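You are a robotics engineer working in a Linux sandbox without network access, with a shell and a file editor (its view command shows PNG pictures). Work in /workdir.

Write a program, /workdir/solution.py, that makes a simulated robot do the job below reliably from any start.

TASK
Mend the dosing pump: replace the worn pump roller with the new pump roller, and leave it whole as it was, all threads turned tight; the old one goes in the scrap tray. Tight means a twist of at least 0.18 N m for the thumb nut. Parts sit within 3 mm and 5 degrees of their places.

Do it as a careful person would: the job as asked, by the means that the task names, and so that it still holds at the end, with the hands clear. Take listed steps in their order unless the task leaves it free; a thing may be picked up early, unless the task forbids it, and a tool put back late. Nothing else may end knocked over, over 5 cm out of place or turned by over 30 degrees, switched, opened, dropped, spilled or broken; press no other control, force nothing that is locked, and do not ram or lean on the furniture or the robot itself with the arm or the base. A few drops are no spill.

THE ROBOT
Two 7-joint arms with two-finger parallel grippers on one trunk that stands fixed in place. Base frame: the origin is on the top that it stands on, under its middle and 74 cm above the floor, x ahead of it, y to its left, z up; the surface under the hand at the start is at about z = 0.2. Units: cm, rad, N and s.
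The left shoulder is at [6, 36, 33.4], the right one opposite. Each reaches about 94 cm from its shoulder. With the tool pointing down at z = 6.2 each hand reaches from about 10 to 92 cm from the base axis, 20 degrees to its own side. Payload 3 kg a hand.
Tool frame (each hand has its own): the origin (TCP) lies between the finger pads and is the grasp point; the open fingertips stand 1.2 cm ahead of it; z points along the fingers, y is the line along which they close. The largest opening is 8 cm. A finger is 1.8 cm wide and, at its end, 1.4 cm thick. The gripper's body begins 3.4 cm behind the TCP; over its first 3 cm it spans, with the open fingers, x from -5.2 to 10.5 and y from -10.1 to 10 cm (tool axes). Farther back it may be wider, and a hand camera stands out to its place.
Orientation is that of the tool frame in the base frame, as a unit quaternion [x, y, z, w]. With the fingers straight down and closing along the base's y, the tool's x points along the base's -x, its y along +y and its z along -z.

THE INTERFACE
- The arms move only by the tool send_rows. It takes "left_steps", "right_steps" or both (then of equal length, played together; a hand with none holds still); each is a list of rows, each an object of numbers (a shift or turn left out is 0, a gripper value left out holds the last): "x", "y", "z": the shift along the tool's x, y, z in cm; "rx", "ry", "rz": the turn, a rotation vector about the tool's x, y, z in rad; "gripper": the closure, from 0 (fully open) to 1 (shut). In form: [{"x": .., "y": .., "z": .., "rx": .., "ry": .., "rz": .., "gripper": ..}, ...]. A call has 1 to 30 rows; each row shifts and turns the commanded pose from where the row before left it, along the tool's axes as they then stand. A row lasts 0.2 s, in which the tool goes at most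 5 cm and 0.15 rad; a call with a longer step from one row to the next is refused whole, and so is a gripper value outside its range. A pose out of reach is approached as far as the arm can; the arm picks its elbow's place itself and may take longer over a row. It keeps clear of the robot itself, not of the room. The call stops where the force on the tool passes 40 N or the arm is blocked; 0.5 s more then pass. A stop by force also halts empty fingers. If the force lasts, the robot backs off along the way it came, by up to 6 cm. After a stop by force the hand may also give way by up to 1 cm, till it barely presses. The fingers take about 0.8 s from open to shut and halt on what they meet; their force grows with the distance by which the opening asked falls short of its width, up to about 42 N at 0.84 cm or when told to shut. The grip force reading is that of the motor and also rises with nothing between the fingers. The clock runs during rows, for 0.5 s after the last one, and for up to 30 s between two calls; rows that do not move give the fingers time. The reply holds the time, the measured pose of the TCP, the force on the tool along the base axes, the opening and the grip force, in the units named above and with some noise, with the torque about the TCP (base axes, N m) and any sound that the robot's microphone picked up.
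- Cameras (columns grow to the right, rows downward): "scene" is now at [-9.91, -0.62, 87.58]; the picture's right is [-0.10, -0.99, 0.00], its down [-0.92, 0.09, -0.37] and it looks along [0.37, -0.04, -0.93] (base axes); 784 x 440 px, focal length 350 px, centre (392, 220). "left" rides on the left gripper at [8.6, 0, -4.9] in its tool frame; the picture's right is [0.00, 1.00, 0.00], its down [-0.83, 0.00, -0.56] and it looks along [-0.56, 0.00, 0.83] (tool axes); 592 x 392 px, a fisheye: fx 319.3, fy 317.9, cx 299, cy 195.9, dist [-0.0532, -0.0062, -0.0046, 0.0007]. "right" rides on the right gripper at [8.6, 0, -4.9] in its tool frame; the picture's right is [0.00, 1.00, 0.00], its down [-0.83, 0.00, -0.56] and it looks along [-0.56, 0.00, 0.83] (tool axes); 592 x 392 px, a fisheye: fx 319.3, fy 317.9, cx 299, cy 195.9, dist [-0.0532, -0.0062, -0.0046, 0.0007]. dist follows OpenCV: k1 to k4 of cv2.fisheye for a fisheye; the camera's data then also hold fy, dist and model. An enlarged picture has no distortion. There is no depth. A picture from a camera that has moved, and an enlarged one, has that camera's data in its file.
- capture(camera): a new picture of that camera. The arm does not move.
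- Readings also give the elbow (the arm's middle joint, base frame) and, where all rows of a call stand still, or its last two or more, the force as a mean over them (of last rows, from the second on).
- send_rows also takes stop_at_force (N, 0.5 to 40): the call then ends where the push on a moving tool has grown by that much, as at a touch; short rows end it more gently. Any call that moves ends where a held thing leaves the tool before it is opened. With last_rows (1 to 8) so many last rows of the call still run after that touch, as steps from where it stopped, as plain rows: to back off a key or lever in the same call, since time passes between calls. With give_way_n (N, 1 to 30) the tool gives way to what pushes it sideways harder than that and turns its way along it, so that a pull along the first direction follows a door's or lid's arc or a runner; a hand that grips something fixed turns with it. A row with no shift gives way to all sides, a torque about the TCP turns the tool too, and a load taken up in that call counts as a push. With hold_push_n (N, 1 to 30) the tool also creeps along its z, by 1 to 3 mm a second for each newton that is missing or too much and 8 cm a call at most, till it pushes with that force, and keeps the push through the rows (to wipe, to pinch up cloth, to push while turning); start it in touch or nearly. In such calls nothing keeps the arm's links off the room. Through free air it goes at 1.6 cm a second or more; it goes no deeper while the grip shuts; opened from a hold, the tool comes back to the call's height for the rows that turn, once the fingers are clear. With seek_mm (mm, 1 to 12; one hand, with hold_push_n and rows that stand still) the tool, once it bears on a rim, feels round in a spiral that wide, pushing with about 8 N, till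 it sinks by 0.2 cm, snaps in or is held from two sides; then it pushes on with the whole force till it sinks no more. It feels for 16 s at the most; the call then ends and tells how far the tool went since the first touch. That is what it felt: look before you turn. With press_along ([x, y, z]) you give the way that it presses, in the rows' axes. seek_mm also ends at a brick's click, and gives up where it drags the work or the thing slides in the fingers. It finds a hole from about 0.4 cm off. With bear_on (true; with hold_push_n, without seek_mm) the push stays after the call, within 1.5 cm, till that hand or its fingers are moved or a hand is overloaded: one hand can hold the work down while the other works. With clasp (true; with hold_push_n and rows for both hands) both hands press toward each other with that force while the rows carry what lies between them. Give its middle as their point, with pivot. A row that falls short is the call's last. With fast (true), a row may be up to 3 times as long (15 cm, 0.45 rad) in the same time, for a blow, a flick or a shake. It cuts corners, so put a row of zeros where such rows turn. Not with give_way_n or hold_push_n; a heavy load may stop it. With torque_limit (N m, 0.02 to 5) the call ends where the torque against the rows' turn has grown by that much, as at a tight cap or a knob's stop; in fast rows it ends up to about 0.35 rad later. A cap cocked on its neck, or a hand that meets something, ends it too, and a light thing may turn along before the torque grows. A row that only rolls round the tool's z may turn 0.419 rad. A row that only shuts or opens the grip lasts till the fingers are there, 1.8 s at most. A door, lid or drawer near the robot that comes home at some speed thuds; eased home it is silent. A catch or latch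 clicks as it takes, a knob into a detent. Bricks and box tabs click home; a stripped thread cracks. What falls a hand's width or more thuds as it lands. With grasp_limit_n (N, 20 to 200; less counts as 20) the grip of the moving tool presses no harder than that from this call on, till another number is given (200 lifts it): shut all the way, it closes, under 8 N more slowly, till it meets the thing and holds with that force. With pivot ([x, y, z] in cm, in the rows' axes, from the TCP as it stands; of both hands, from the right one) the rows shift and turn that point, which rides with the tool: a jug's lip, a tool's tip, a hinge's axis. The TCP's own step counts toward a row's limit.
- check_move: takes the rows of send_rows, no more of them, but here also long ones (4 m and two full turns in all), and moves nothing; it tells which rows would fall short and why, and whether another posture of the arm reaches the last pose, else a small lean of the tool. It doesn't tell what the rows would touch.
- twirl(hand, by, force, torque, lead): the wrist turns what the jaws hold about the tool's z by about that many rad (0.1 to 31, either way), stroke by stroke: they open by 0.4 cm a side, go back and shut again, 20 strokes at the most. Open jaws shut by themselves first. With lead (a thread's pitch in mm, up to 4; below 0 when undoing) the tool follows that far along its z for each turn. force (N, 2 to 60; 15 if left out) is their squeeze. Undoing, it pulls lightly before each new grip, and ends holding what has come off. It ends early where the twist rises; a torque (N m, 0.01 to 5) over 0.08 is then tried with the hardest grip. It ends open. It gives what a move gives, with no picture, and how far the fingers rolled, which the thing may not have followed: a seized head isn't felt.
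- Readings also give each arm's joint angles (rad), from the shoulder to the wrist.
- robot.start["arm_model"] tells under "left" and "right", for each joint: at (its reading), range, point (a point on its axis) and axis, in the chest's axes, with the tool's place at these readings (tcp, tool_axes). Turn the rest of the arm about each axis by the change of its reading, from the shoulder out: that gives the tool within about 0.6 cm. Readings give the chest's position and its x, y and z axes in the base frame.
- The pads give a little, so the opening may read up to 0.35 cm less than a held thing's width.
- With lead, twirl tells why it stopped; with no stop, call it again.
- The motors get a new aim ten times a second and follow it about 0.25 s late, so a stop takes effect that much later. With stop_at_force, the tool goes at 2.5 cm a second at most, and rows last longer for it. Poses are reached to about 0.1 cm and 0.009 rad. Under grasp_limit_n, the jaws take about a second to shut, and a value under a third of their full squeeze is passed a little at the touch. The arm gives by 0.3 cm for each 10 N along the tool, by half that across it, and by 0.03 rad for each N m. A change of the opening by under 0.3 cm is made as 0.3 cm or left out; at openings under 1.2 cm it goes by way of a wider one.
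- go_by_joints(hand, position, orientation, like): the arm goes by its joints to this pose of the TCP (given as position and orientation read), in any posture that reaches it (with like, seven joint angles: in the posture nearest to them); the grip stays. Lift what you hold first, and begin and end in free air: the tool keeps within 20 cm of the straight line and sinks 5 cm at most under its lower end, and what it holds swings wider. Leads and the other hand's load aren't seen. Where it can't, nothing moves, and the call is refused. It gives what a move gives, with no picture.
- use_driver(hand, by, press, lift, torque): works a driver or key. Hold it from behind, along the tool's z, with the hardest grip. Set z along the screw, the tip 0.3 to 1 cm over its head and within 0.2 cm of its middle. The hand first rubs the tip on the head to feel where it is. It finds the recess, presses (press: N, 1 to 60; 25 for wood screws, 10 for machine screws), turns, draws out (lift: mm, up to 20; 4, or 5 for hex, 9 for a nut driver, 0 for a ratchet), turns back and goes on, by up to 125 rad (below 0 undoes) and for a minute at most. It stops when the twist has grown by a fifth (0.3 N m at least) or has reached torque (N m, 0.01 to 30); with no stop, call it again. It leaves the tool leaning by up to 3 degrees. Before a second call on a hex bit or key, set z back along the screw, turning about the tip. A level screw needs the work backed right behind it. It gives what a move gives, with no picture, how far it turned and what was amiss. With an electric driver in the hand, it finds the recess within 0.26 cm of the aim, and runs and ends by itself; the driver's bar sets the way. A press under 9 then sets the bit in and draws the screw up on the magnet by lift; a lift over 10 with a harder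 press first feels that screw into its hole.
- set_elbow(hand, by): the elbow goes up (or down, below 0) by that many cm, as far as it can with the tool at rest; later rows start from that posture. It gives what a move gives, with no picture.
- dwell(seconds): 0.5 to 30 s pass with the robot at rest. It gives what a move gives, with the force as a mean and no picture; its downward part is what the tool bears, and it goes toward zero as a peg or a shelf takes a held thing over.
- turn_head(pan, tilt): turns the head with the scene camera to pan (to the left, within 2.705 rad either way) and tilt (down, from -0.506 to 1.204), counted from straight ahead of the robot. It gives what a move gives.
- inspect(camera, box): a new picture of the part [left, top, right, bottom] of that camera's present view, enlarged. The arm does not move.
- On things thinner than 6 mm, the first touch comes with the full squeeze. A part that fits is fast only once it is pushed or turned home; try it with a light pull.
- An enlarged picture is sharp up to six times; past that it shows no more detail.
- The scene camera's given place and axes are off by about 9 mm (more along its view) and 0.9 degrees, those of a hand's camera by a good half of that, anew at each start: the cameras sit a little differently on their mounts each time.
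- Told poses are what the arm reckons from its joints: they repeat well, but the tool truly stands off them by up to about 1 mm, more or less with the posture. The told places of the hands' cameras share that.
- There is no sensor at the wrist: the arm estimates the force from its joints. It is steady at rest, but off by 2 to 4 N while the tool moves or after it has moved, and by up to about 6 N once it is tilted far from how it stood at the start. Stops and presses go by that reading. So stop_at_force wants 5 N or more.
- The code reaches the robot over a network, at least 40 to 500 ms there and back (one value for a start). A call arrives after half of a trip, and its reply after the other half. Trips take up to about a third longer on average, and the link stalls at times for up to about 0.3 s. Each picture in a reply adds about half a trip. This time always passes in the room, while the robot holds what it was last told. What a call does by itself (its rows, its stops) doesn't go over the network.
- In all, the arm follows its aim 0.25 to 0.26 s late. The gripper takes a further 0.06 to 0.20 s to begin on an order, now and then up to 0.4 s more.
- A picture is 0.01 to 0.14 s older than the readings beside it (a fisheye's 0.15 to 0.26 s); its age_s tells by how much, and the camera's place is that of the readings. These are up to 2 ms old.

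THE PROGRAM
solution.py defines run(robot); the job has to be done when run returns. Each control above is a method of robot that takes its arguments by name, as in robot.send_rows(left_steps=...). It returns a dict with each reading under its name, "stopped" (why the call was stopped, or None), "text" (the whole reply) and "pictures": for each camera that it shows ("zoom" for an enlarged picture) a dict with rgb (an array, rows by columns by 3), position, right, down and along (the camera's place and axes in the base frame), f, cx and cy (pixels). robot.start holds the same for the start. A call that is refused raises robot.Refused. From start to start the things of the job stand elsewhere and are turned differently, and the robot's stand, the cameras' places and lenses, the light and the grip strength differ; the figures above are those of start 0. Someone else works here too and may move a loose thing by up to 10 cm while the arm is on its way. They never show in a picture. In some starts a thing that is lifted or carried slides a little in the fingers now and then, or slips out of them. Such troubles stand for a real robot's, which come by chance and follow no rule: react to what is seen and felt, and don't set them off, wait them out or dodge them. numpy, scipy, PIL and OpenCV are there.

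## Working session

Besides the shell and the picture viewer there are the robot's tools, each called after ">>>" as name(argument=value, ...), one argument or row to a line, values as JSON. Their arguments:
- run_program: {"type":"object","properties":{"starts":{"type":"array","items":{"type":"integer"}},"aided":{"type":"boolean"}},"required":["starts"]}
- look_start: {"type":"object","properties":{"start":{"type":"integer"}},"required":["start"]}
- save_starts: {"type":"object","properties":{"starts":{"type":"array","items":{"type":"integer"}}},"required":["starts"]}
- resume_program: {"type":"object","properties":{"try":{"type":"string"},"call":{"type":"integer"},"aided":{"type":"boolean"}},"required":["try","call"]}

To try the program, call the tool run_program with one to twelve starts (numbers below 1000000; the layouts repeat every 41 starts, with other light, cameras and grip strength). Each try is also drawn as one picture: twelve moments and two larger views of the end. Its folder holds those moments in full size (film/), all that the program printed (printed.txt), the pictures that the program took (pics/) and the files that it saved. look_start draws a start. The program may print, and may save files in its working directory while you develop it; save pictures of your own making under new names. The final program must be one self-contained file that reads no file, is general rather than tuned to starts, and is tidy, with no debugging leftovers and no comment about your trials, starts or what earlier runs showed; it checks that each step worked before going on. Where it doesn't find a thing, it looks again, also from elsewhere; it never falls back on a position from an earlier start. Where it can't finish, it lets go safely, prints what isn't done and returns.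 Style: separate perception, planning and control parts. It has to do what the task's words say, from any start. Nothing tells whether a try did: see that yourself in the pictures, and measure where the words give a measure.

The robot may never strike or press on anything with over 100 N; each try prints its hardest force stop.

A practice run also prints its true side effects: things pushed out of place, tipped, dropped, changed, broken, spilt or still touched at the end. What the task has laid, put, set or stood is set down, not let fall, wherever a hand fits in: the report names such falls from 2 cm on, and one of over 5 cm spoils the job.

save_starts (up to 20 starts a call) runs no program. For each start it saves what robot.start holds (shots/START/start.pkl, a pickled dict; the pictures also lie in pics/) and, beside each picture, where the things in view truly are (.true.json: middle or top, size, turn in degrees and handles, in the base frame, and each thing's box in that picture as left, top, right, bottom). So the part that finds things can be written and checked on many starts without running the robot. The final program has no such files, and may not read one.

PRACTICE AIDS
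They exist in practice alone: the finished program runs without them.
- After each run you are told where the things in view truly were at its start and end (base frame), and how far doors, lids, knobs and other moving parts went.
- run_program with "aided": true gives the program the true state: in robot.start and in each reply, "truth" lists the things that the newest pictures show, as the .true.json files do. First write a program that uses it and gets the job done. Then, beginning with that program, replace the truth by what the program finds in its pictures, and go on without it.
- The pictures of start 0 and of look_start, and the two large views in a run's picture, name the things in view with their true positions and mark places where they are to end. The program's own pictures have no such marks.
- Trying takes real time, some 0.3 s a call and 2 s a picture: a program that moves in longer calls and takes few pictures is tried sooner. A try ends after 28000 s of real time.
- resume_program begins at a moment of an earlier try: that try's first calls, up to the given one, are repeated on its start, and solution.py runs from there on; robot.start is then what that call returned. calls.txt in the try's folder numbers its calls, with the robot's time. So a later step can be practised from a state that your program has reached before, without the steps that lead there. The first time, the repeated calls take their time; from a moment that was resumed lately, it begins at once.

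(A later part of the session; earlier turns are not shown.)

```bash
cd /workdir; grep -v "   \." runs/008_start0/out.txt | cut -c1-220 | head -90
```

```text
[47] SAY Trying again, as the views of the pump do not agree.
[68] survey_pump: right [-0.24 -0.3   1.33 -0.   -0.    0.01  0.  ] [25.99 10.54  0.21] head [ 0.12 -0.73 -0.  ] leaflet [39.86  9.46  0.2 ] bare 412 (pic 11, cpu 4.1)
[72] sightings: scrap tray at [25.99 10.54  0.21] 0.34[19.6 -8.   1.3] (pic 12, cpu 0.1)
[72] sightings: scrap tray at [25.99 10.54  0.21] 0.60[19.3 -7.6  1.2] (pic 13, cpu 0.1)
[72] joint_way: 6 from [ 1.15  0.21  0.08  2.39 -0.03  0.54 -1.36] to [ 1.84  0.37 -0.87  2.49 -2.51 -0.49 -1.4 ] (pic 13, cpu 0.1)
[87] examine: scrap tray True sc 0.88 [19.41 -8.1   1.34] lean 0.0 ERR [-0.19  0.1   0.74] truetilt None (pic 15, cpu 0.5)
[89] sightings: new roller at [25.99 10.54  0.21]  (pic 16, cpu 0.4)
[89] sightings: new roller at [25.99 10.54  0.21] 0.77[17.3 14.6  1.3] 0.76[25.6  2.1  1.2] 0.31[26.3 -0.5  1.2] (pic 17, cpu 0.6)
[89] joint_way: 5 from [ 2.06  0.5  -1.16  2.55 -2.22 -0.58 -0.4 ] to [ 1.41  0.34 -0.05  2.33  0.04  0.47  0.8 ] (pic 17, cpu 0.2)
[107] examine: new roller True sc 0.87 [17.1  14.61  1.28] lean 9.4 ERR [-0.    0.11 -0.02] truetilt 10 (pic 19, cpu 0.9)
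[107] SAY Done: look round.
[116] examine: first thumb nut True sc 0.95 [26.02 16.54  9.08] lean 0.0 ERR [ 0.02  0.04 -0.02] truetilt 0 (pic 21, cpu 0.5)
[116] plan_pick: first thumb nut right Aside cost 0.3 slant -0 (pic 21, cpu 0.7)
[122] confirm: first thumb nut [-0.05  0.08  0.  ] sc 0.93 [25.97 16.61  9.08] lean 0.0 ERR [-0.03  0.11 -0.02] truetilt 0 (pic 22, cpu 0.0)
[309] check_load: first thumb nut sc 0.67 held [0.16 0.01 3.09] -1.2 [25.95 16.59 10.22] lean 1.2 ERR [-0.05  0.09  0.02] truetilt 1 (pic 23, cpu 0.0)
[312] check_load: first thumb nut sc 0.67 held [0.23 0.02 3.06] -1.2 [25.96 16.65 12.37] lean 1.2 ERR [-0.04  0.15  0.07] truetilt 1 (pic 24, cpu 0.0)
[318] check_load: first thumb nut sc 0.71 held [ 0.22 -0.    3.05] -0.8 [28.96 27.1   5.27] lean 0.5 ERR [-0.04  0.1   0.07] truetilt 1 (pic 27, cpu 0.0)
[337] examine: first thumb nut True sc 0.94 [29.03 26.95  2.02] lean 0.0 ERR [0.03 0.05 0.02] truetilt 0 (pic 29, cpu 0.7)
[347] examine: second thumb nut True sc 0.89 [25.98  4.53  9.09] lean 0.0 ERR [-0.02  0.03 -0.01] truetilt 0 (pic 31, cpu 0.4)
[347] plan_pick: second thumb nut right Aside cost 0.9 slant -0 (pic 31, cpu 0.7)
[353] confirm: second thumb nut [-0.02  0.04  0.  ] sc 0.93 [25.97  4.57  9.09] lean 0.0 ERR [-0.03  0.07 -0.01] truetilt 0 (pic 32, cpu 0.0)
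[543] check_load: second thumb nut sc 0.67 held [0.1  0.01 3.14] -0.1 [26.    4.53 10.19] lean 0.9 ERR [-0.    0.03 -0.01] truetilt 1 (pic 33, cpu 0.1)
[546] check_load: second thumb nut sc 0.70 held [0.09 0.04 3.12] 0.1 [25.99  4.54 12.28] lean 0.7 ERR [-0.01  0.04  0.08] truetilt 1 (pic 34, cpu 0.0)
[553] check_load: second thumb nut sc 0.74 held [0.09 0.01 3.13] 0.3 [11.02  9.03  5.25] lean 0.5 ERR [0.02 0.03 0.05] truetilt 1 (pic 38, cpu 0.0)
[573] joint_way: 2 from [-0.67 -0.12  2.15  2.55  0.2   0.54 -0.  ] to [ 0.19  0.5   1.16  2.49 -0.86  0.62  0.75] (pic 39, cpu 0.0)
[577] examine: second thumb nut True sc 0.88 [10.91  9.09  1.75] lean 0.0 ERR [ 0.01 -0.01 -0.05] truetilt 0 (pic 40, cpu 0.9)
[577] SAY Done: take off the nuts.
[581] joint_way: 2 from [-0.06  0.38  1.22  2.34 -0.54  0.74  1.02] to [ 1.09  0.12  0.08  2.37 -0.02  0.65  0.65] (pic 40, cpu 0.0)
[590] examine: cover True sc 0.71 [25.99 10.54  8.6 ] lean 0.0 ERR [-0.01  0.04 -0.  ] truetilt 0 yawerr -0.2 (pic 42, cpu 0.4)
[590] plan_pick: cover right Aside cost 0.6 slant -0 (pic 42, cpu 0.6)
[598] confirm: cover [0.01 0.04 0.  ] sc 0.74 [26.   10.58  8.6 ] lean 0.0 ERR [ 0.    0.08 -0.  ] truetilt 0 yawerr -0.2 (pic 43, cpu 0.0)
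[603] check_load: cover sc 0.48 held [-0.04  0.04  3.45] 0.1 [26.03 10.57  8.62] lean 0.2 ERR [ 0.03 -0.03  0.02] truetilt 0 yawerr 0.0 (pic 44, cpu 0.0)
[606] check_load: cover sc 0.48 held [-0.    0.04  3.45] -1.7 [26.06 10.64 11.78] lean 2.0 ERR [ 0.06  0.04 -0.02] truetilt 0 yawerr 0.1 (pic 45, cpu 0.0)
[606] joint_way: 4 from [ 1.09  0.22  0.07  2.37 -0.02  0.56  1.18] to [ 1.44  0.47  0.03  2.21 -0.01  0.44 -0.35] (pic 49, cpu 0.3)
[613]    REFUSED go_by_joints it found no way there; nothing moved {'hand': 'right', 'position': [11.039900487405987, 19.445370096407053, 6.860810555718793], 'orientation': [0.7937632953649981, -0.6080446948879362, -0.01
[613] SAY Trying again, as the robot refused go_by_joints: it found no way there; nothing moved.
[613] sightings: first thumb nut at [29.03 26.95  0.22]  (pic 52, cpu 0.1)
[613] joint_way: 2 from [ 1.59  0.12 -0.33  2.4   0.18  0.15 -0.15] to [ 1.3   0.48  0.17  2.2  -0.16  0.44 -0.25] (pic 53, cpu 0.0)
[617]    REFUSED go_by_joints it found no way there; nothing moved {'hand': 'right', 'position': [11.040144330004903, 19.44542889991547, 6.860754432858663], 'orientation': [0.7937632955089865, -0.6080446946971474, -0.011
[617] SAY Trying again, as the robot refused go_by_joints: it found no way there; nothing moved.
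[617] sightings: new roller at [17.28 14.61  0.2 ] 0.53[18.7 27.1  1.2] (pic 55, cpu 0.5)
[617] sightings: first thumb nut at [29.03 26.95  0.22]  (pic 56, cpu 0.2)
[617] sightings: second thumb nut at [10.91  9.09 -0.05]  (pic 57, cpu 0.1)
[622] check_load: cover sc 0.63 held [-0.09  0.03  3.45] -2.3 [10.91 18.11  5.24] lean 0.4 ERR [-0.09  0.11  0.04] truetilt 2 yawerr -0.1 (pic 58, cpu 0.0)
[634] joint_way: 5 from [ 1.19  0.37  0.27  2.26 -0.19  0.52 -0.48] to [ 1.43  0.34 -0.03  2.27  0.02  0.53  1.65] (pic 59, cpu 0.5)
[643] examine: cover True sc 0.74 [11.07 18.01  1.78] lean 0.0 ERR [-0.03  0.11 -0.02] truetilt 0 yawerr 0.1 (pic 60, cpu 1.3)
[643] plan_pick: cover right Aside cost 3.1 slant -0 (pic 60, cpu 0.4)
[645] joint_way: 5 from [ 1.44  0.35 -0.03  2.27  0.02  0.53  1.65] to [ 1.21  0.47  0.24  2.23 -0.24  0.47 -0.45] (pic 60, cpu 0.1)
[653] confirm: cover [-0.01  0.02  0.  ] sc 0.87 [11.06 18.03  1.78] lean 0.0 ERR [-0.04  0.13 -0.02] truetilt 0 yawerr 0.1 (pic 61, cpu 0.0)
[659] check_load: cover sc 0.61 held [ 0.01 -0.03  3.41] -3.1 [11.01 18.09  1.83] lean 2.7 ERR [0.01 0.19 0.03] truetilt 0 yawerr 0.3 (pic 62, cpu 0.0)
[662] check_load: cover sc 0.59 held [ 0.01 -0.02  3.42] -3.4 [11.03 18.1   5.04] lean 3.1 ERR [-0.07  0.2   0.04] truetilt 0 yawerr 0.3 (pic 63, cpu 0.0)
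[662] sightings: new roller at [18.72 25.98  1.19]  (pic 65, cpu 0.4)
[662] sightings: second thumb nut at [10.91  9.09 -0.05]  (pic 67, cpu 0.1)
[666] check_load: cover sc 0.59 held [ 0.05 -0.01  3.41] -3.6 [10.93 17.97  5.16] lean 0.5 ERR [-0.07  0.17 -0.04] truetilt 3 yawerr 0.3 (pic 68, cpu 0.0)
[678] joint_way: 5 from [ 1.13  0.38  0.33  2.25 -0.24  0.52 -0.45] to [ 1.43  0.34 -0.03  2.27  0.02  0.53  1.65] (pic 69, cpu 0.1)
[687] examine: cover True sc 0.73 [11.06 17.95  1.76] lean 0.0 ERR [-0.04  0.05 -0.04] truetilt 0 yawerr -0.4 (pic 70, cpu 0.8)
[687] SAY Done: take off the cover.
[699] examine: worn roller True sc 0.81 [23.79 10.56  6.91] lean 0.0 ERR [-0.01  0.06  0.01] truetilt 0 (pic 73, cpu 0.3)
[706] examine: worn roller True sc 0.86 [23.79 10.54  6.92] lean 0.0 ERR [-0.01  0.04  0.02] truetilt 0 (pic 75, cpu 0.8)
[706] plan_pick: worn roller right IntoTray cost 2.1 slant -0 (pic 75, cpu 1.4)
[712] confirm: worn roller [0. 0. 0.] sc 0.79 [23.79 10.54  6.92] lean 0.0 ERR [-0.01  0.04  0.02] truetilt 0 (pic 76, cpu 0.0)
[719] check_load: worn roller sc 0.59 held [0.   0.01 2.28] 1.6 [23.81 10.55  6.95] lean 1.7 ERR [0.01 0.05 0.05] truetilt 0 (pic 77, cpu 0.0)
[723] check_load: worn roller sc 0.86 held [ 0.04 -0.01  2.28] -1.6 [23.82 10.53 10.13] lean 1.5 ERR [0.02 0.03 0.03] truetilt 0 (pic 78, cpu 0.0)
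[723] joint_way: 6 from [ 0.99  0.25  0.2   2.41 -0.1   0.49 -1.41] to [ 0.41  0.36  0.87  2.5   2.51 -0.48 -1.85] (pic 78, cpu 0.1)
[739] examine: scrap tray True sc 0.79 [19.43 -8.09  1.29] lean 0.0 ERR [-0.17  0.11  0.69] truetilt None (pic 80, cpu 0.6)
[745] check_load: worn roller sc 0.56 held [0.02 0.   2.32] -0.4 [19.43 -8.03  4.92] lean 0.8 ERR [ 0.03 -0.03  0.02] truetilt 1 (pic 81, cpu 0.0)
[761] examine: worn roller True sc 0.72 [19.41 -7.98  1.72] lean 0.0 ERR [0.01 0.02 0.02] truetilt 0 (pic 83, cpu 0.5)
[761] joint_way: 6 from [ 0.62  0.3   0.6   2.46  2.76 -0.46 -0.27] to [-0.46 -0.4   0.    2.25  0.    1.29 -0.8 ] (pic 83, cpu 0.1)
[773] sightings: scrap tray at [19.43 -8.09  0.2 ] 0.83[19.7 -8.5  1.2] (pic 84, cpu 0.1)
[773] sightings: scrap tray at [19.43 -8.09  0.2 ] 0.95[19.3 -7.6  1.2] (pic 85, cpu 0.1)
[773] sightings: scrap tray at [37.43 -8.09  0.2 ] 0.41[19.2 -7.6  1.2] (pic 86, cpu 0.1)
[773] sightings: scrap tray at [28.43  7.5   0.2 ] 0.66[19.2 -7.6  1.2] (pic 87, cpu 0.1)
[773] sightings: scrap tray at [10.43  7.5   0.2 ] 0.94[19.3 -7.6  1.2] (pic 88, cpu 0.1)
[773] sightings: scrap tray at [ 1.43 -8.09  0.2 ] 0.31[19.4 -7.4  1.3] (pic 89, cpu 0.1)
[773] sightings: scrap tray at [ 10.43 -23.68   0.2 ] 0.56[19.5 -7.5  1.2] (pic 90, cpu 0.1)
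[773] sightings: scrap tray at [ 28.43 -23.68   0.2 ] 0.93[19.2 -7.6  1.2] (pic 91, cpu 0.1)
[786] sightings: scrap tray at [37.43 -8.09  0.2 ]  (pic 92, cpu 0.1)
[792] sightings: scrap tray at [10.43  7.5   0.2 ]  (pic 93, cpu 0.0)
[792] joint_way: 4 from [ 0.58 -0.21  0.81  2.58  0.23  0.72 -1.67] to [ 0.87 -1.04  0.91  3.01  0.86  1.12 -1.9 ] (pic 93, cpu 0.4)
[799] sightings: scrap tray at [ 1.43 -8.09  0.2 ]  (pic 94, cpu 0.0)
[799] joint_way: 8 from [ 0.81 -1.1   0.97  3.    0.92  1.18 -1.94] to [ 0.53 -0.34  0.56  2.91 -2.8  -0.55 -0.55] (pic 94, cpu 0.4)
[814] sightings: scrap tray at [ 10.43 -23.68   0.2 ]  (pic 95, cpu 0.1)
[814] joint_way: 8 from [ 0.52 -0.34  0.56  2.91 -2.8  -0.55 -0.55] to [-0.38 -1.36  1.09  3.02  1.07  1.42  0.25] (pic 95, cpu 0.2)
[827] sightings: scrap tray at [ 28.43 -23.68   0.2 ]  (pic 96, cpu 0.0)
[827] SAY Trying again, as the scrap tray is not to be found.
[832] joint_way: 2 from [-0.09 -1.26  1.65  2.87  1.56  1.25 -0.07] to [-0.03 -0.31  1.41  2.94  0.9   0.4   0.25] (pic 96, cpu 0.0)
[841] examine: worn roller True sc 0.61 [19.42 -7.98  1.72] lean 0.0 ERR [0.02 0.02 0.02] truetilt 0 (pic 98, cpu 0.6)
[842] sightings: scrap tray at [19.43 -8.09  0.2 ]  (pic 99, cpu 0.1)
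[842] sightings: scrap tray at [19.43 -8.09  0.2 ]  (pic 100, cpu 0.1)
[842] sightings: scrap tray at [37.43 -8.09  0.2 ]  (pic 101, cpu 0.1)
```

```bash
cd /workdir && ls . dev src runs; cat src/1_geometry.py src/2_models.py
```

```text
.:
dev
pics
runs
shots
solution.py
src
start0

dev:
__pycache__
a.png
a.py
base.py
build.sh
cal1.py
cam.py
dv.py
ed.py
kin.py
lm.py
m0.png
m1.png
m2.png
m3.png
m4.png
map.py
mont.py
short.sh
sol.py
summ.py
t2.py
t3.py
t4.py
t5.py
t_scene.py
vis.py
wrap.py

runs:
003_start0
004_start0
005_start0
006_start0
006_start28
007_start0
007_start16
007_start22
007_start28
008_start0

src:
1_geometry.py
2_models.py
3_perception.py
4_planning.py
5_control.py
"""Mends the dosing pump: nuts and cover off, worn roller into the scrap tray, new roller in, pump closed again.

The file has five parts: geometry, models of the things, perception, planning and control.
Lengths are in cm, angles in rad; a pose is a 4 x 4 matrix, in the base frame unless said otherwise.
"""
from contextlib import suppress
from dataclasses import dataclass, field, replace
from functools import partial
from itertools import islice, product
from typing import NamedTuple

import cv2
import numpy as np
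from numpy.lib.stride_tricks import sliding_window_view
from numpy.linalg import inv, norm
from scipy.interpolate import interp1d
from scipy.spatial.distance import cdist
from scipy.spatial.transform import Rotation, Slerp

# ======================================================================================================
# Geometry
# ======================================================================================================

UP = np.array([0.0, 0.0, 1.0])


def unit(vectors):
    return vectors / (norm(vectors, axis=-1, keepdims=True) + 1e-12)


def rotation(vectors):
    return Rotation.from_rotvec(vectors).as_matrix()


def rotation_vector(poses):
    return Rotation.from_matrix(poses[..., :3, :3]).as_rotvec()


def make_pose(position, axes=np.eye(3)):
    pose = np.zeros(np.shape(axes)[:-2] + (4, 4))
    pose[..., :3, :3], pose[..., :3, 3], pose[..., 3, 3] = axes, position, 1
    return pose


def shift(x=0.0, y=0.0, z=0.0):
    return make_pose([x, y, z])


def turn(x=0.0, y=0.0, z=0.0):
    return make_pose(0, rotation([x, y, z]))


def place_of(poses):
    return poses[..., :3, 3]


def transform(poses, points):
    """The points (n, 3) as carried by a pose, or by each of several poses."""
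    return points @ np.swapaxes(poses[..., :3, :3], -1, -2) + poses[..., None, :3, 3]


def lean_of(pose):
    return np.arccos(np.clip(pose[2, 2], -1, 1))


def evenly(count, whole=2 * np.pi):
    return np.arange(count) * whole / count


def lathe(*rings, y=0.0):
    """Points on circles (height, radius) round an upright axis."""
    round_about = np.stack([np.cos(evenly(36)), np.sin(evenly(36)), np.zeros(36)], 1)
    return np.concatenate([radius * round_about + [0, y, height] for height, radius in rings])


def rounded_rectangle(height, half_x, half_y, radius):
    corner = lathe((height, radius))
    return corner + np.sign(corner + 1e-9) * [half_x - radius, half_y - radius, 0]


def grid(half_span, step):
    """A level square of points round the origin, with x along its columns and -y along its rows."""
    line = np.arange(-round(half_span / step), round(half_span / step) + 1) * step
    x, y = np.meshgrid(line, -line)
    return np.stack([x, y, np.zeros_like(x)], -1)


class Solid(NamedTuple):
    """A box with rounded upright edges; rounded all the way, it is a cylinder."""
    pose: np.ndarray
    half: np.ndarray
    rounding: float
    wall: float                                # if less than its half width, it is hollow

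    def moved(self, pose):
        return self._replace(pose=pose @ self.pose)

    def distance(self, points):
        beyond = np.abs((points - place_of(self.pose)) @ self.pose[:3, :3]) - self.half
        aside = corner_distance(beyond[..., 0] + self.rounding, beyond[..., 1] + self.rounding) - self.rounding
        return corner_distance(np.maximum(aside, -aside - self.wall), beyond[..., 2])


def corner_distance(a, b):
    return np.sqrt(np.maximum(a, 0) ** 2 + np.maximum(b, 0) ** 2) + np.minimum(np.maximum(a, b), 0)


def box(half_x, half_y, foot, top, x=0.0, y=0.0, rounding=0.0, wall=np.inf):
    return Solid(shift(x, y, (foot + top) / 2), np.array([half_x, half_y, (top - foot) / 2]), rounding, wall)


def cylinder(radius, foot, top, x=0.0, y=0.0, wall=np.inf):
    return box(radius, radius, foot, top, x, y, radius, wall)


# ======================================================================================================
# Models of the things
# ======================================================================================================

BENCH = 0.2                                    # height of the mat that the job stands on


def hue(*shares):
    """A colour, as a function that tells how much each pixel is of it, whatever the light."""
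    def likeness(rgb):
        return np.clip(1.25 - norm((rgb + 2) / (rgb + 2).sum(-1, keepdims=True) - np.float32(shares), axis=-1) / 0.2, 0, 1)
    return likeness


def lightness(rgb):
    return 1.5 * np.log(rgb.sum(-1) + 60)


def warmth(rgb):
    return 2 * np.log((rgb[..., 0] + 30) / (rgb[..., 2] + 30))


YELLOW, BLUE = hue(0.52, 0.42, 0.06), hue(0.10, 0.28, 0.62)
BROWN, RED = hue(0.52, 0.30, 0.18), hue(0.72, 0.14, 0.14)
CREAM = warmth
PALE = lightness                               # may be lighter or darker than what lies behind it


@dataclass(eq=False)
class Shape:
    """What a thing looks like and how it is handled. Its origin is the middle of its foot."""
    pieces: list                               # (colour, points): convex bodies that make up the outline
    solids: list                               # what the robot has to keep clear of
    rests: list                                # the poses that it takes on a level top at height 0
    grain: float                               # size of a pixel when searching for it
    circles: list = field(default_factory=list)  # (colour, points, +1 on an upper / -1 on a lower face)
    width: float = 0.0                         # where the fingers take it
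    waist: float = 0.0                         # height of the middle of what the fingers take
    grip: float = 0.0                          # height of the TCP when it is taken from above
    reversible: bool = False                   # the same either way up

    def __post_init__(self):
        points = np.concatenate([points for _, points in self.pieces])
        self.colours = list(dict.fromkeys(colour for colour, _ in self.pieces + [c[:2] for c in self.circles]))
        self.points = points
        self.height = np.ptp(points[:, 2])
        self.middle = (points.min(0) + points.max(0)) / 2
        self.radius = norm(points - self.middle, axis=1).max()

    def middle_at(self, pose):
        return pose[:3, :3] @ self.middle + place_of(pose)

    def top_at(self, pose):
        return np.append(self.middle_at(pose)[:2], transform(pose, self.points)[:, 2].max())


def on_bench(point):
    return np.append(point[:2], BENCH)


def turned(pose, count, whole=2 * np.pi):
    return [turn(z=angle) @ pose for angle in evenly(count, whole)]


def roller_shape(colour):
    return Shape(
        pieces=[(colour, lathe((0, 0.95), (0.05, 1.0), (2.15, 1.0), (2.2, 0.95)))],
        circles=[(PALE, lathe((1.1 + side * depth, radius)), side) for side in (-1, 1)
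                 for depth, radius in ((0.97, 0.31), (1.1, 0.97))],
        solids=[cylinder(1.0, 0, 2.2)],
        rests=[np.eye(4)] + turned(shift(-1.1, 0, 1.0) @ turn(y=np.pi / 2), 12, np.pi),
        grain=0.1, width=2.0, waist=1.1, grip=2.3, reversible=True)


STUDS = [shift(0, 6, 7.1), shift(0, -6, 7.1)]  # the seats of the nuts and of the cover on the pump
COVER_SEAT = shift(z=6.6)
ROTOR_TOP, STUD_TOP, PIN_CIRCLE = 5.6, 8.3, 2.2
PIN = cylinder(0.25, 0, 2.1)
TRAY_FLOOR = 0.35

NEW_ROLLER, WORN_ROLLER = roller_shape(PALE), roller_shape(BROWN)
NUT = Shape(
    pieces=[(YELLOW, lathe((0, 0.98), (0.34, 0.98))), (YELLOW, lathe((0.34, 0.65), (1.96, 0.65))),
            (YELLOW, lathe((1.96, 1.12), (2.11, 1.275), (3.45, 1.275), (3.6, 1.11)))],
    solids=[cylinder(0.98, 0, 2.0), cylinder(1.28, 2.0, 3.6)],
    rests=[np.eye(4), shift(z=3.6) @ turn(y=np.pi)] + turned(shift(-1.8, 0, 1.26) @ turn(y=np.pi / 2), 24),
    grain=0.14, width=2.52, waist=2.8, grip=3.1)
KNOB = (BLUE, lathe((2.3, 1.09), (3.45, 1.09), (3.56, 1.04), (3.6, 0.94)))
COVER = Shape(
    pieces=[KNOB] + [(BLUE, lathe((0, 1.2), (0.5, 1.2), y=y)) for y in (-6, 6)],
    solids=[cylinder(4.35, 0, 2.0), box(1.2, 7.2, 0, 0.5, rounding=1.2), cylinder(1.1, 2.0, 3.6)],
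    rests=turned(np.eye(4), 30, np.pi), grain=0.25, width=2.16, waist=3.0, grip=3.45)
PUMP = Shape(
    pieces=[(colour, transform(stud, points)) for stud in STUDS for colour, points in NUT.pieces]
    + [(BLUE, transform(COVER_SEAT, KNOB[1]))],
    solids=[box(5.0, 7.3, 0, 5.0, rounding=0.4), box(1.2, 9.6, 0, 0.7), box(1.5, 1.7, 0, 6.7, x=5.3),
            cylinder(4.35, 0, ROTOR_TOP), cylinder(4.35, 0, 6.6, wall=1.1)]
    + [cylinder(radius, 0, top, y=y) for y in (-6, 6) for radius, top in ((0.9, 6.6), (0.3, STUD_TOP))],
    rests=turned(np.eye(4), 36, np.pi), grain=0.3)
TRAY = Shape(
    pieces=[(RED, np.concatenate([rounded_rectangle(0, 4.3, 5.05, 1.0), rounded_rectangle(2.1, 4.65, 5.4, 1.2)]))],
    solids=[box(4.3, 5.05, 0, TRAY_FLOOR, rounding=1.0), box(4.65, 5.4, 0, 2.2, rounding=1.0, wall=0.5)],
    rests=turned(np.eye(4), 24, np.pi), grain=0.35)
BOARD = turn(y=0.52)                           # a leaflet is a board that leans back from its lower edge
SHEET = transform(BOARD, np.array(list(product([0], (-21, 21), (0, 30.5)))))
LEAFLET = Shape(
    pieces=[(CREAM, SHEET), (PALE, SHEET)],
    solids=[box(3.5, 21.5, 0, 31, x=3).moved(BOARD), box(5, 21.5, 0, 16, x=15)],
    rests=turned(np.eye(4), 120), grain=0.5)
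```

```bash
cd /workdir && cat src/3_perception.py
```

```text
# ======================================================================================================
# Perception
# ======================================================================================================

LEVEL = np.array([1, 1, 0, 0, 0, 0.2])         # how far a fit may shift along and turn about each axis
RESTING = np.array([1, 1, 0.1, 0.02, 0.02, 0.3])
LOOSE = np.array([1, 1, 0.15, 0.06, 0.06, 0.3])
IN_JAWS = np.array([0.15, 0.03, 0.15, 0.005, 0.08, 0.05])
FREE = np.array([1, 1, 1, 0.3, 0.3, 0.3])
MOUNT_PLAY = np.array([0.6, 0.6, 1.0, 0.012, 0.012, 0.012, 0.012])


@dataclass
class View:
    """A picture and the camera that took it."""
    rgb: np.ndarray
    pose: np.ndarray
    focal: np.ndarray
    centre: np.ndarray
    fisheye: list = None

    @classmethod
    def of(cls, picture):
        axes = np.transpose([picture["right"], picture["down"], picture["along"]])
        return cls(np.float32(picture["rgb"]), make_pose(picture["position"], axes),
                   np.array([picture["f"], picture.get("fy", picture["f"])]),
                   np.array([picture["cx"], picture["cy"]]) - 0.5, picture.get("dist"))

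    @property
    def eye(self):
        return place_of(self.pose)

    def corrected(self, mount):
        """The view with the camera's error (shift, turn, share of focal length) taken out."""
        return replace(self, pose=self.pose @ make_pose(mount[:3], rotation(mount[3:6])),
                       focal=self.focal * (1 + mount[6]))

    def project(self, points):
        rays = (points - self.eye) @ self.pose[:3, :3]
        angle = np.minimum(np.arctan2(norm(rays[..., :2], axis=-1, keepdims=True), rays[..., 2:]), 1.5)
        radius = np.tan(angle) if self.fisheye is None else angle * np.polyval([*self.fisheye[::-1], 1], angle ** 2)
        return unit(rays[..., :2]) * radius * self.focal + self.centre

    def shows(self, points, border=0):
        pixels = self.project(points)
        return ((pixels > border) & (pixels < np.array(self.rgb.shape[1::-1]) - 1 - border)).all(-1)

    def sample(self, pixels):
        return cv2.remap(self.rgb, np.float32(pixels), None, cv2.INTER_LINEAR, borderMode=cv2.BORDER_REPLICATE)

    def from_above(self, middle, half_span, grain):
        """The picture as if the camera looked straight down, true to scale at the height of `middle`."""
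        points = middle + grid(half_span, grain)
        offset = (self.eye - points[0, 0]) / grain
        return View(self.sample(self.project(points)), make_pose(self.eye) @ turn(x=np.pi),
                    np.full(2, offset[2]), offset[:2] * [1, -1])


class Outline(NamedTuple):
    points: np.ndarray                         # in the shape's own frame
    pixels: np.ndarray
    normals: np.ndarray                        # outward, in the picture
    colours: np.ndarray                        # indices into the shape's colours


class Sighting(NamedTuple):
    score: float
    pose: np.ndarray


def outline(view, shape, pose):
    """Evenly spaced points on the edges that the shape shows at this pose."""
    eye = transform(inv(pose), view.eye[None])[0]
    facing = [(colour, points) for colour, points, side in shape.circles if side * unit(eye - points[0])[2] > 0.3]
    spacing = 1.5 * shape.grain * view.focal[0] / norm(eye - shape.middle)
    loops, hulls = [], []
    for colour, points in shape.pieces + facing:
        pixels = view.project(transform(pose, points))
        order = cv2.convexHull(np.float32(pixels), returnPoints=False)[:, 0]
        after = np.roll(order, -1)
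        sides = pixels[after] - pixels[order]
        normals = unit(sides[:, ::-1] * [1, -1])
        way = np.append(0, np.cumsum(norm(sides, axis=1) + 1e-6))
        at = np.interp(evenly(np.clip(int(way[-1] / spacing), 4, 200), way[-1]), way, np.arange(len(way)))
        side, share = at.astype(int), at[:, None] % 1
        spaced = [values[order[side]] * (1 - share) + values[after[side]] * share for values in (points, pixels)]
        loops.append((*spaced, normals[side], np.full(len(at), shape.colours.index(colour)), np.full(len(at), len(loops))))
        hulls.append((normals, (normals * pixels[order]).sum(1)))
    points, pixels, normals, colours, loop = map(np.concatenate, zip(*loops))
    keep = np.ones(len(points), bool)
    for index, (outward, offsets) in enumerate(hulls[:len(shape.pieces)]):
        outside = (pixels @ outward.T - offsets).max(1)
        apart = (loop == index) | (colours != shape.colours.index(shape.pieces[index][0]))
        keep &= np.where(loop < len(shape.pieces), apart | (outside > 0.4 * spacing), outside < -0.4 * spacing)
    return Outline(points[keep], pixels[keep], normals[keep], colours[keep])


def edge_field(rgb, colour):
    """Edges as complex numbers of size 0 to 1 that point out of the colour; for PALE the angle is doubled."""
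    smooth = cv2.GaussianBlur(colour(rgb), (0, 0), 0.9)
    slope = -(cv2.Sobel(smooth, -1, 1, 0) + 1j * cv2.Sobel(smooth, -1, 0, 1)) / 8
    size = np.abs(slope) + 1e-6
    return (slope / size) ** (2 if colour is PALE else 1) * size / np.hypot(size, 0.06)


def search(view, shape, middle, half_span, rests=None, least=0.3):
    """Rough sightings, best first, of the shape resting on a level square round `middle`."""
    middle = middle + shape.middle[2] * UP
    above = view.eye[2] - middle[2]
    if above < 1.5 * shape.height:
        return []
    tile = int(np.clip(4 * above / shape.height, 8, 60)) // 2 * 2 + 1
    border = int(2.2 * shape.radius / shape.grain) + tile
    flat = view.from_above(middle, half_span + border * shape.grain, shape.grain)
    ground = middle - shape.middle[2] * UP + grid(half_span + border * shape.grain, shape.grain)
    fields = np.stack([edge_field(flat.rgb, colour) for colour in shape.colours])
    fields = np.complex64(fields * view.shows(ground + shape.middle[2] * UP))
    windows = sliding_window_view(fields, (tile, tile), axis=(1, 2))
    powers = np.array([2 if colour is PALE else 1 for colour in shape.colours])
    to_edge = cv2.distanceTransform(np.uint8(np.abs(fields[0]) < 0.7), cv2.DIST_C, 3)
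    sightings = []
    for row, column in product(range(border + tile // 4, len(ground) - border + tile // 2, tile), repeat=2):
        if to_edge[row, column] > tile / 2 + shape.radius / shape.grain:
            continue
        for rest in rests or shape.rests:
            edges = outline(flat, shape, make_pose(ground[row, column]) @ rest)
            left, top = np.clip(np.rint(edges.pixels).astype(int) - tile // 2, 0, windows.shape[1] - 1).T
            wanted = np.complex64((edges.normals @ [1, -1j]) ** powers[edges.colours])
            scores = np.tensordot(wanted, windows[edges.colours, top, left], 1).real / len(wanted)
            down, right = np.array(np.unravel_index(scores.argmax(), scores.shape)) - tile // 2
            if scores.max() > least:
                sightings.append(Sighting(scores.max(), make_pose(ground[row + down, column + right]) @ rest))
    return best_first(sightings)


def distinct(sightings, shape, each=1):
    """The sightings, with at most `each` of them for one and the same place."""
    kept = []
    for sighting in sightings:
        middle = shape.middle_at(sighting.pose)
        if sum(norm(shape.middle_at(other.pose) - middle) < shape.radius for other in kept) < each:
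            kept.append(sighting)
            yield sighting


def find_edges(view, shape, pose, reach):
    """The outline moved onto the picture's edges within `reach` cm, and how clear each is (0 to 1)."""
    edges = outline(view, shape, pose)
    reach = max(reach * view.focal[0] / norm(view.eye - shape.middle_at(pose)), 1.0)
    steps = np.arange(-round(4 * reach) - 8, round(4 * reach) + 9) / 4
    across = edges.pixels[:, None] + steps[:, None] * edges.normals[:, None]
    along = edges.normals[:, None, ::-1] * [1, -1]
    before, middle, after = (view.sample(across + side * along) for side in (-1, 0, 1))
    profile = (before + middle + after) / 3
    change = norm(profile[:, 4:-12] - profile[:, 12:-4], axis=-1)
    straight = change ** 2 / (change ** 2 + 2 * norm((after - before)[:, 8:-8], axis=-1) ** 2 + 4)
    contrast = np.zeros_like(change)
    for index, colour in enumerate(shape.colours):
        tones = colour(profile[edges.colours == index])
        fall = tones[:, :-16] - tones[:, 16:]
        contrast[edges.colours == index] = np.clip(np.abs(fall) / 0.15 if colour is PALE else fall / 0.35, 0, 1)
    peak = np.pad((change[:, 1:-1] >= change[:, :-2]) & (change[:, 1:-1] >= change[:, 2:]), ((0, 0), (1, 1)))
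    clarity = peak * contrast * straight
    best = (clarity * np.sqrt(change) * np.exp(-0.5 * (steps[8:-8] / reach) ** 2)).argmax(1)
    each = np.arange(len(best))
    return (edges._replace(pixels=across[each, best + 8]),
            clarity[each, best] * view.shows(transform(pose, edges.points), 3))


def fit_edges(shape, arrangement, play, reach):
    """Finds the values, each of about the size in `play`, at which the shape's edges match the pictures.

    `arrangement(values)` gives pairs of a view and the shape's pose in it. Returns the values and a score.
    """
    values = np.zeros(len(play))
    for reach in np.geomspace(reach, 0.8 * shape.grain, 7):
        found = [find_edges(view, shape, pose, reach) for view, pose in arrangement(values * play)]

        def misfit(trial):
            return np.concatenate([((view.project(transform(pose, edges.points)) - edges.pixels) * edges.normals).sum(1)
                                   for (view, pose), (edges, _) in zip(arrangement(trial * play), found)])

        errors, clarity = misfit(values), np.concatenate([clarity for _, clarity in found]) + 1e-6
        slopes = np.array([(misfit(values + nudge) - errors) / 1e-3 for nudge in 1e-3 * np.eye(len(play))])
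        step = np.zeros(len(play))
        for _ in range(6):
            left = errors + step @ slopes
            usual = max(np.average(np.sqrt(np.abs(left)), weights=clarity ** 2) ** 2, 0.3)
            weighted = slopes * clarity ** 2 / (1 + (left / (1.5 * usual)) ** 2) / (4 * usual) ** 2
            step = np.linalg.solve(weighted @ slopes.T + np.eye(len(play)), -weighted @ errors - values)
        values += step
    return values * play, np.mean([match(view, shape, pose) for view, pose in arrangement(values * play)])


def match(view, shape, pose):
    """The share of the shape's edges that the picture shows right where they should be."""
    return find_edges(view, shape, pose, 0.8 * shape.grain)[1].mean()


def nudged(shape, pose, values, axes=np.eye(3)):
    about = make_pose(shape.middle_at(pose), axes)
    return about @ make_pose(values[:3], rotation(values[3:])) @ inv(about) @ pose


def refine(views, shape, pose, play, reach=None, axes=np.eye(3)):
    """Fits a roughly known pose to the views; `play` counts along and about `axes`."""
    values, score = fit_edges(shape, lambda values: product(views, [nudged(shape, pose, values, axes)]),
                              play, reach or 3 * shape.grain)
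    return Sighting(score, nudged(shape, pose, values, axes))


def best_first(sightings):
    return sorted(sightings, key=lambda sighting: -sighting.score)


def best_of(sightings):
    return max(sightings, key=lambda sighting: sighting.score, default=Sighting(0.0, None))


def spot(view, shape, middle, half_span, play=RESTING, rests=None, possible=bool):
    """The best sighting in one view of a thing that rests near `middle`."""
    rough = filter(possible, search(view, shape, middle, half_span, rests))
    return best_of(refine([view], shape, sighting.pose, play) for sighting in islice(distinct(rough, shape, 2), 4))


def is_white(view, shape, pose):
    """Whether the inside of the outline is colourless and light."""
    pixels = outline(view, shape, pose).pixels
    inside = view.sample((0.75 * pixels + 0.25 * pixels.mean(0))[None])[0]
    return is_grey(inside).mean() > 0.8 and np.percentile(inside, 80) > 0.9 * min(np.median(view.rgb), 150)


def is_grey(rgb):
    return np.ptp(rgb, axis=-1) < 0.3 * rgb.max(-1) + 8


def settled(views, shape, pose, before):
    """The fitted pose made unique: upright if it nearly is, and turned as before or with its y level."""
    if shape.reversible and lean_of(pose) > np.pi / 2:
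        pose = pose @ shift(z=shape.height) @ turn(y=np.pi)
    if lean_of(pose) < 0.08:
        upright = nudged(shape, pose, np.append(np.zeros(3), np.cross(pose[:3, 2], UP)))
        pose = refine(views, shape, upright, LEVEL + [0, 0, 1, 0, 0, 0]).pose
    if shape in (COVER, TRAY):
        return max(pose, pose @ turn(z=np.pi), key=lambda option: option[:3, 1] @ before[:3, 1])
    return pose @ turn(z=np.arctan2(pose[2, 1], pose[2, 0]))


def calibrate(views, shape, poses):
    """The error of a hand's camera, and the true sighting, from where each view makes a resting thing appear."""
    system = np.concatenate([np.hstack([-view.pose[:3, :3], np.eye(3, 2)]) for view in views])
    appears = [refine([view], shape, pose, FREE * [2, 2, 2, 0, 0, 1]).pose for view, pose in zip(views, poses)]
    offsets = np.concatenate([shape.middle_at(pose) - shape.middle_at(poses[0]) for pose in appears])
    rough = np.linalg.lstsq(system, offsets, rcond=None)[0]
    mount, pose = np.append(rough[:3], np.zeros(4)), shift(*rough[3:]) @ poses[0]

    def arrangement(values):
        return [(view.corrected(mount + values[:7]), nudged(shape, pose, values[7:])) for view in views]

    values, score = fit_edges(shape, arrangement, np.append(MOUNT_PLAY, LEVEL), 0.7)
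    return mount + values[:7], Sighting(score, nudged(shape, pose, values[7:]))


def bare_radius(view, points):
    """How far round each of the points on the bench the view shows it bare."""
    middle, half_span, grain = points.mean(0), np.ptp(points, axis=0).max() / 2 + 8, 0.25
    flat = view.from_above(middle, half_span, grain)
    bare = is_grey(flat.rgb) & (np.abs(edge_field(flat.rgb, PALE)) < 0.75) & view.shows(middle + grid(half_span, grain))
    columns, rows = np.rint(flat.project(points)).astype(int).T
    return grain * cv2.distanceTransform(np.uint8(bare), cv2.DIST_L2, 3)[rows, columns]
```

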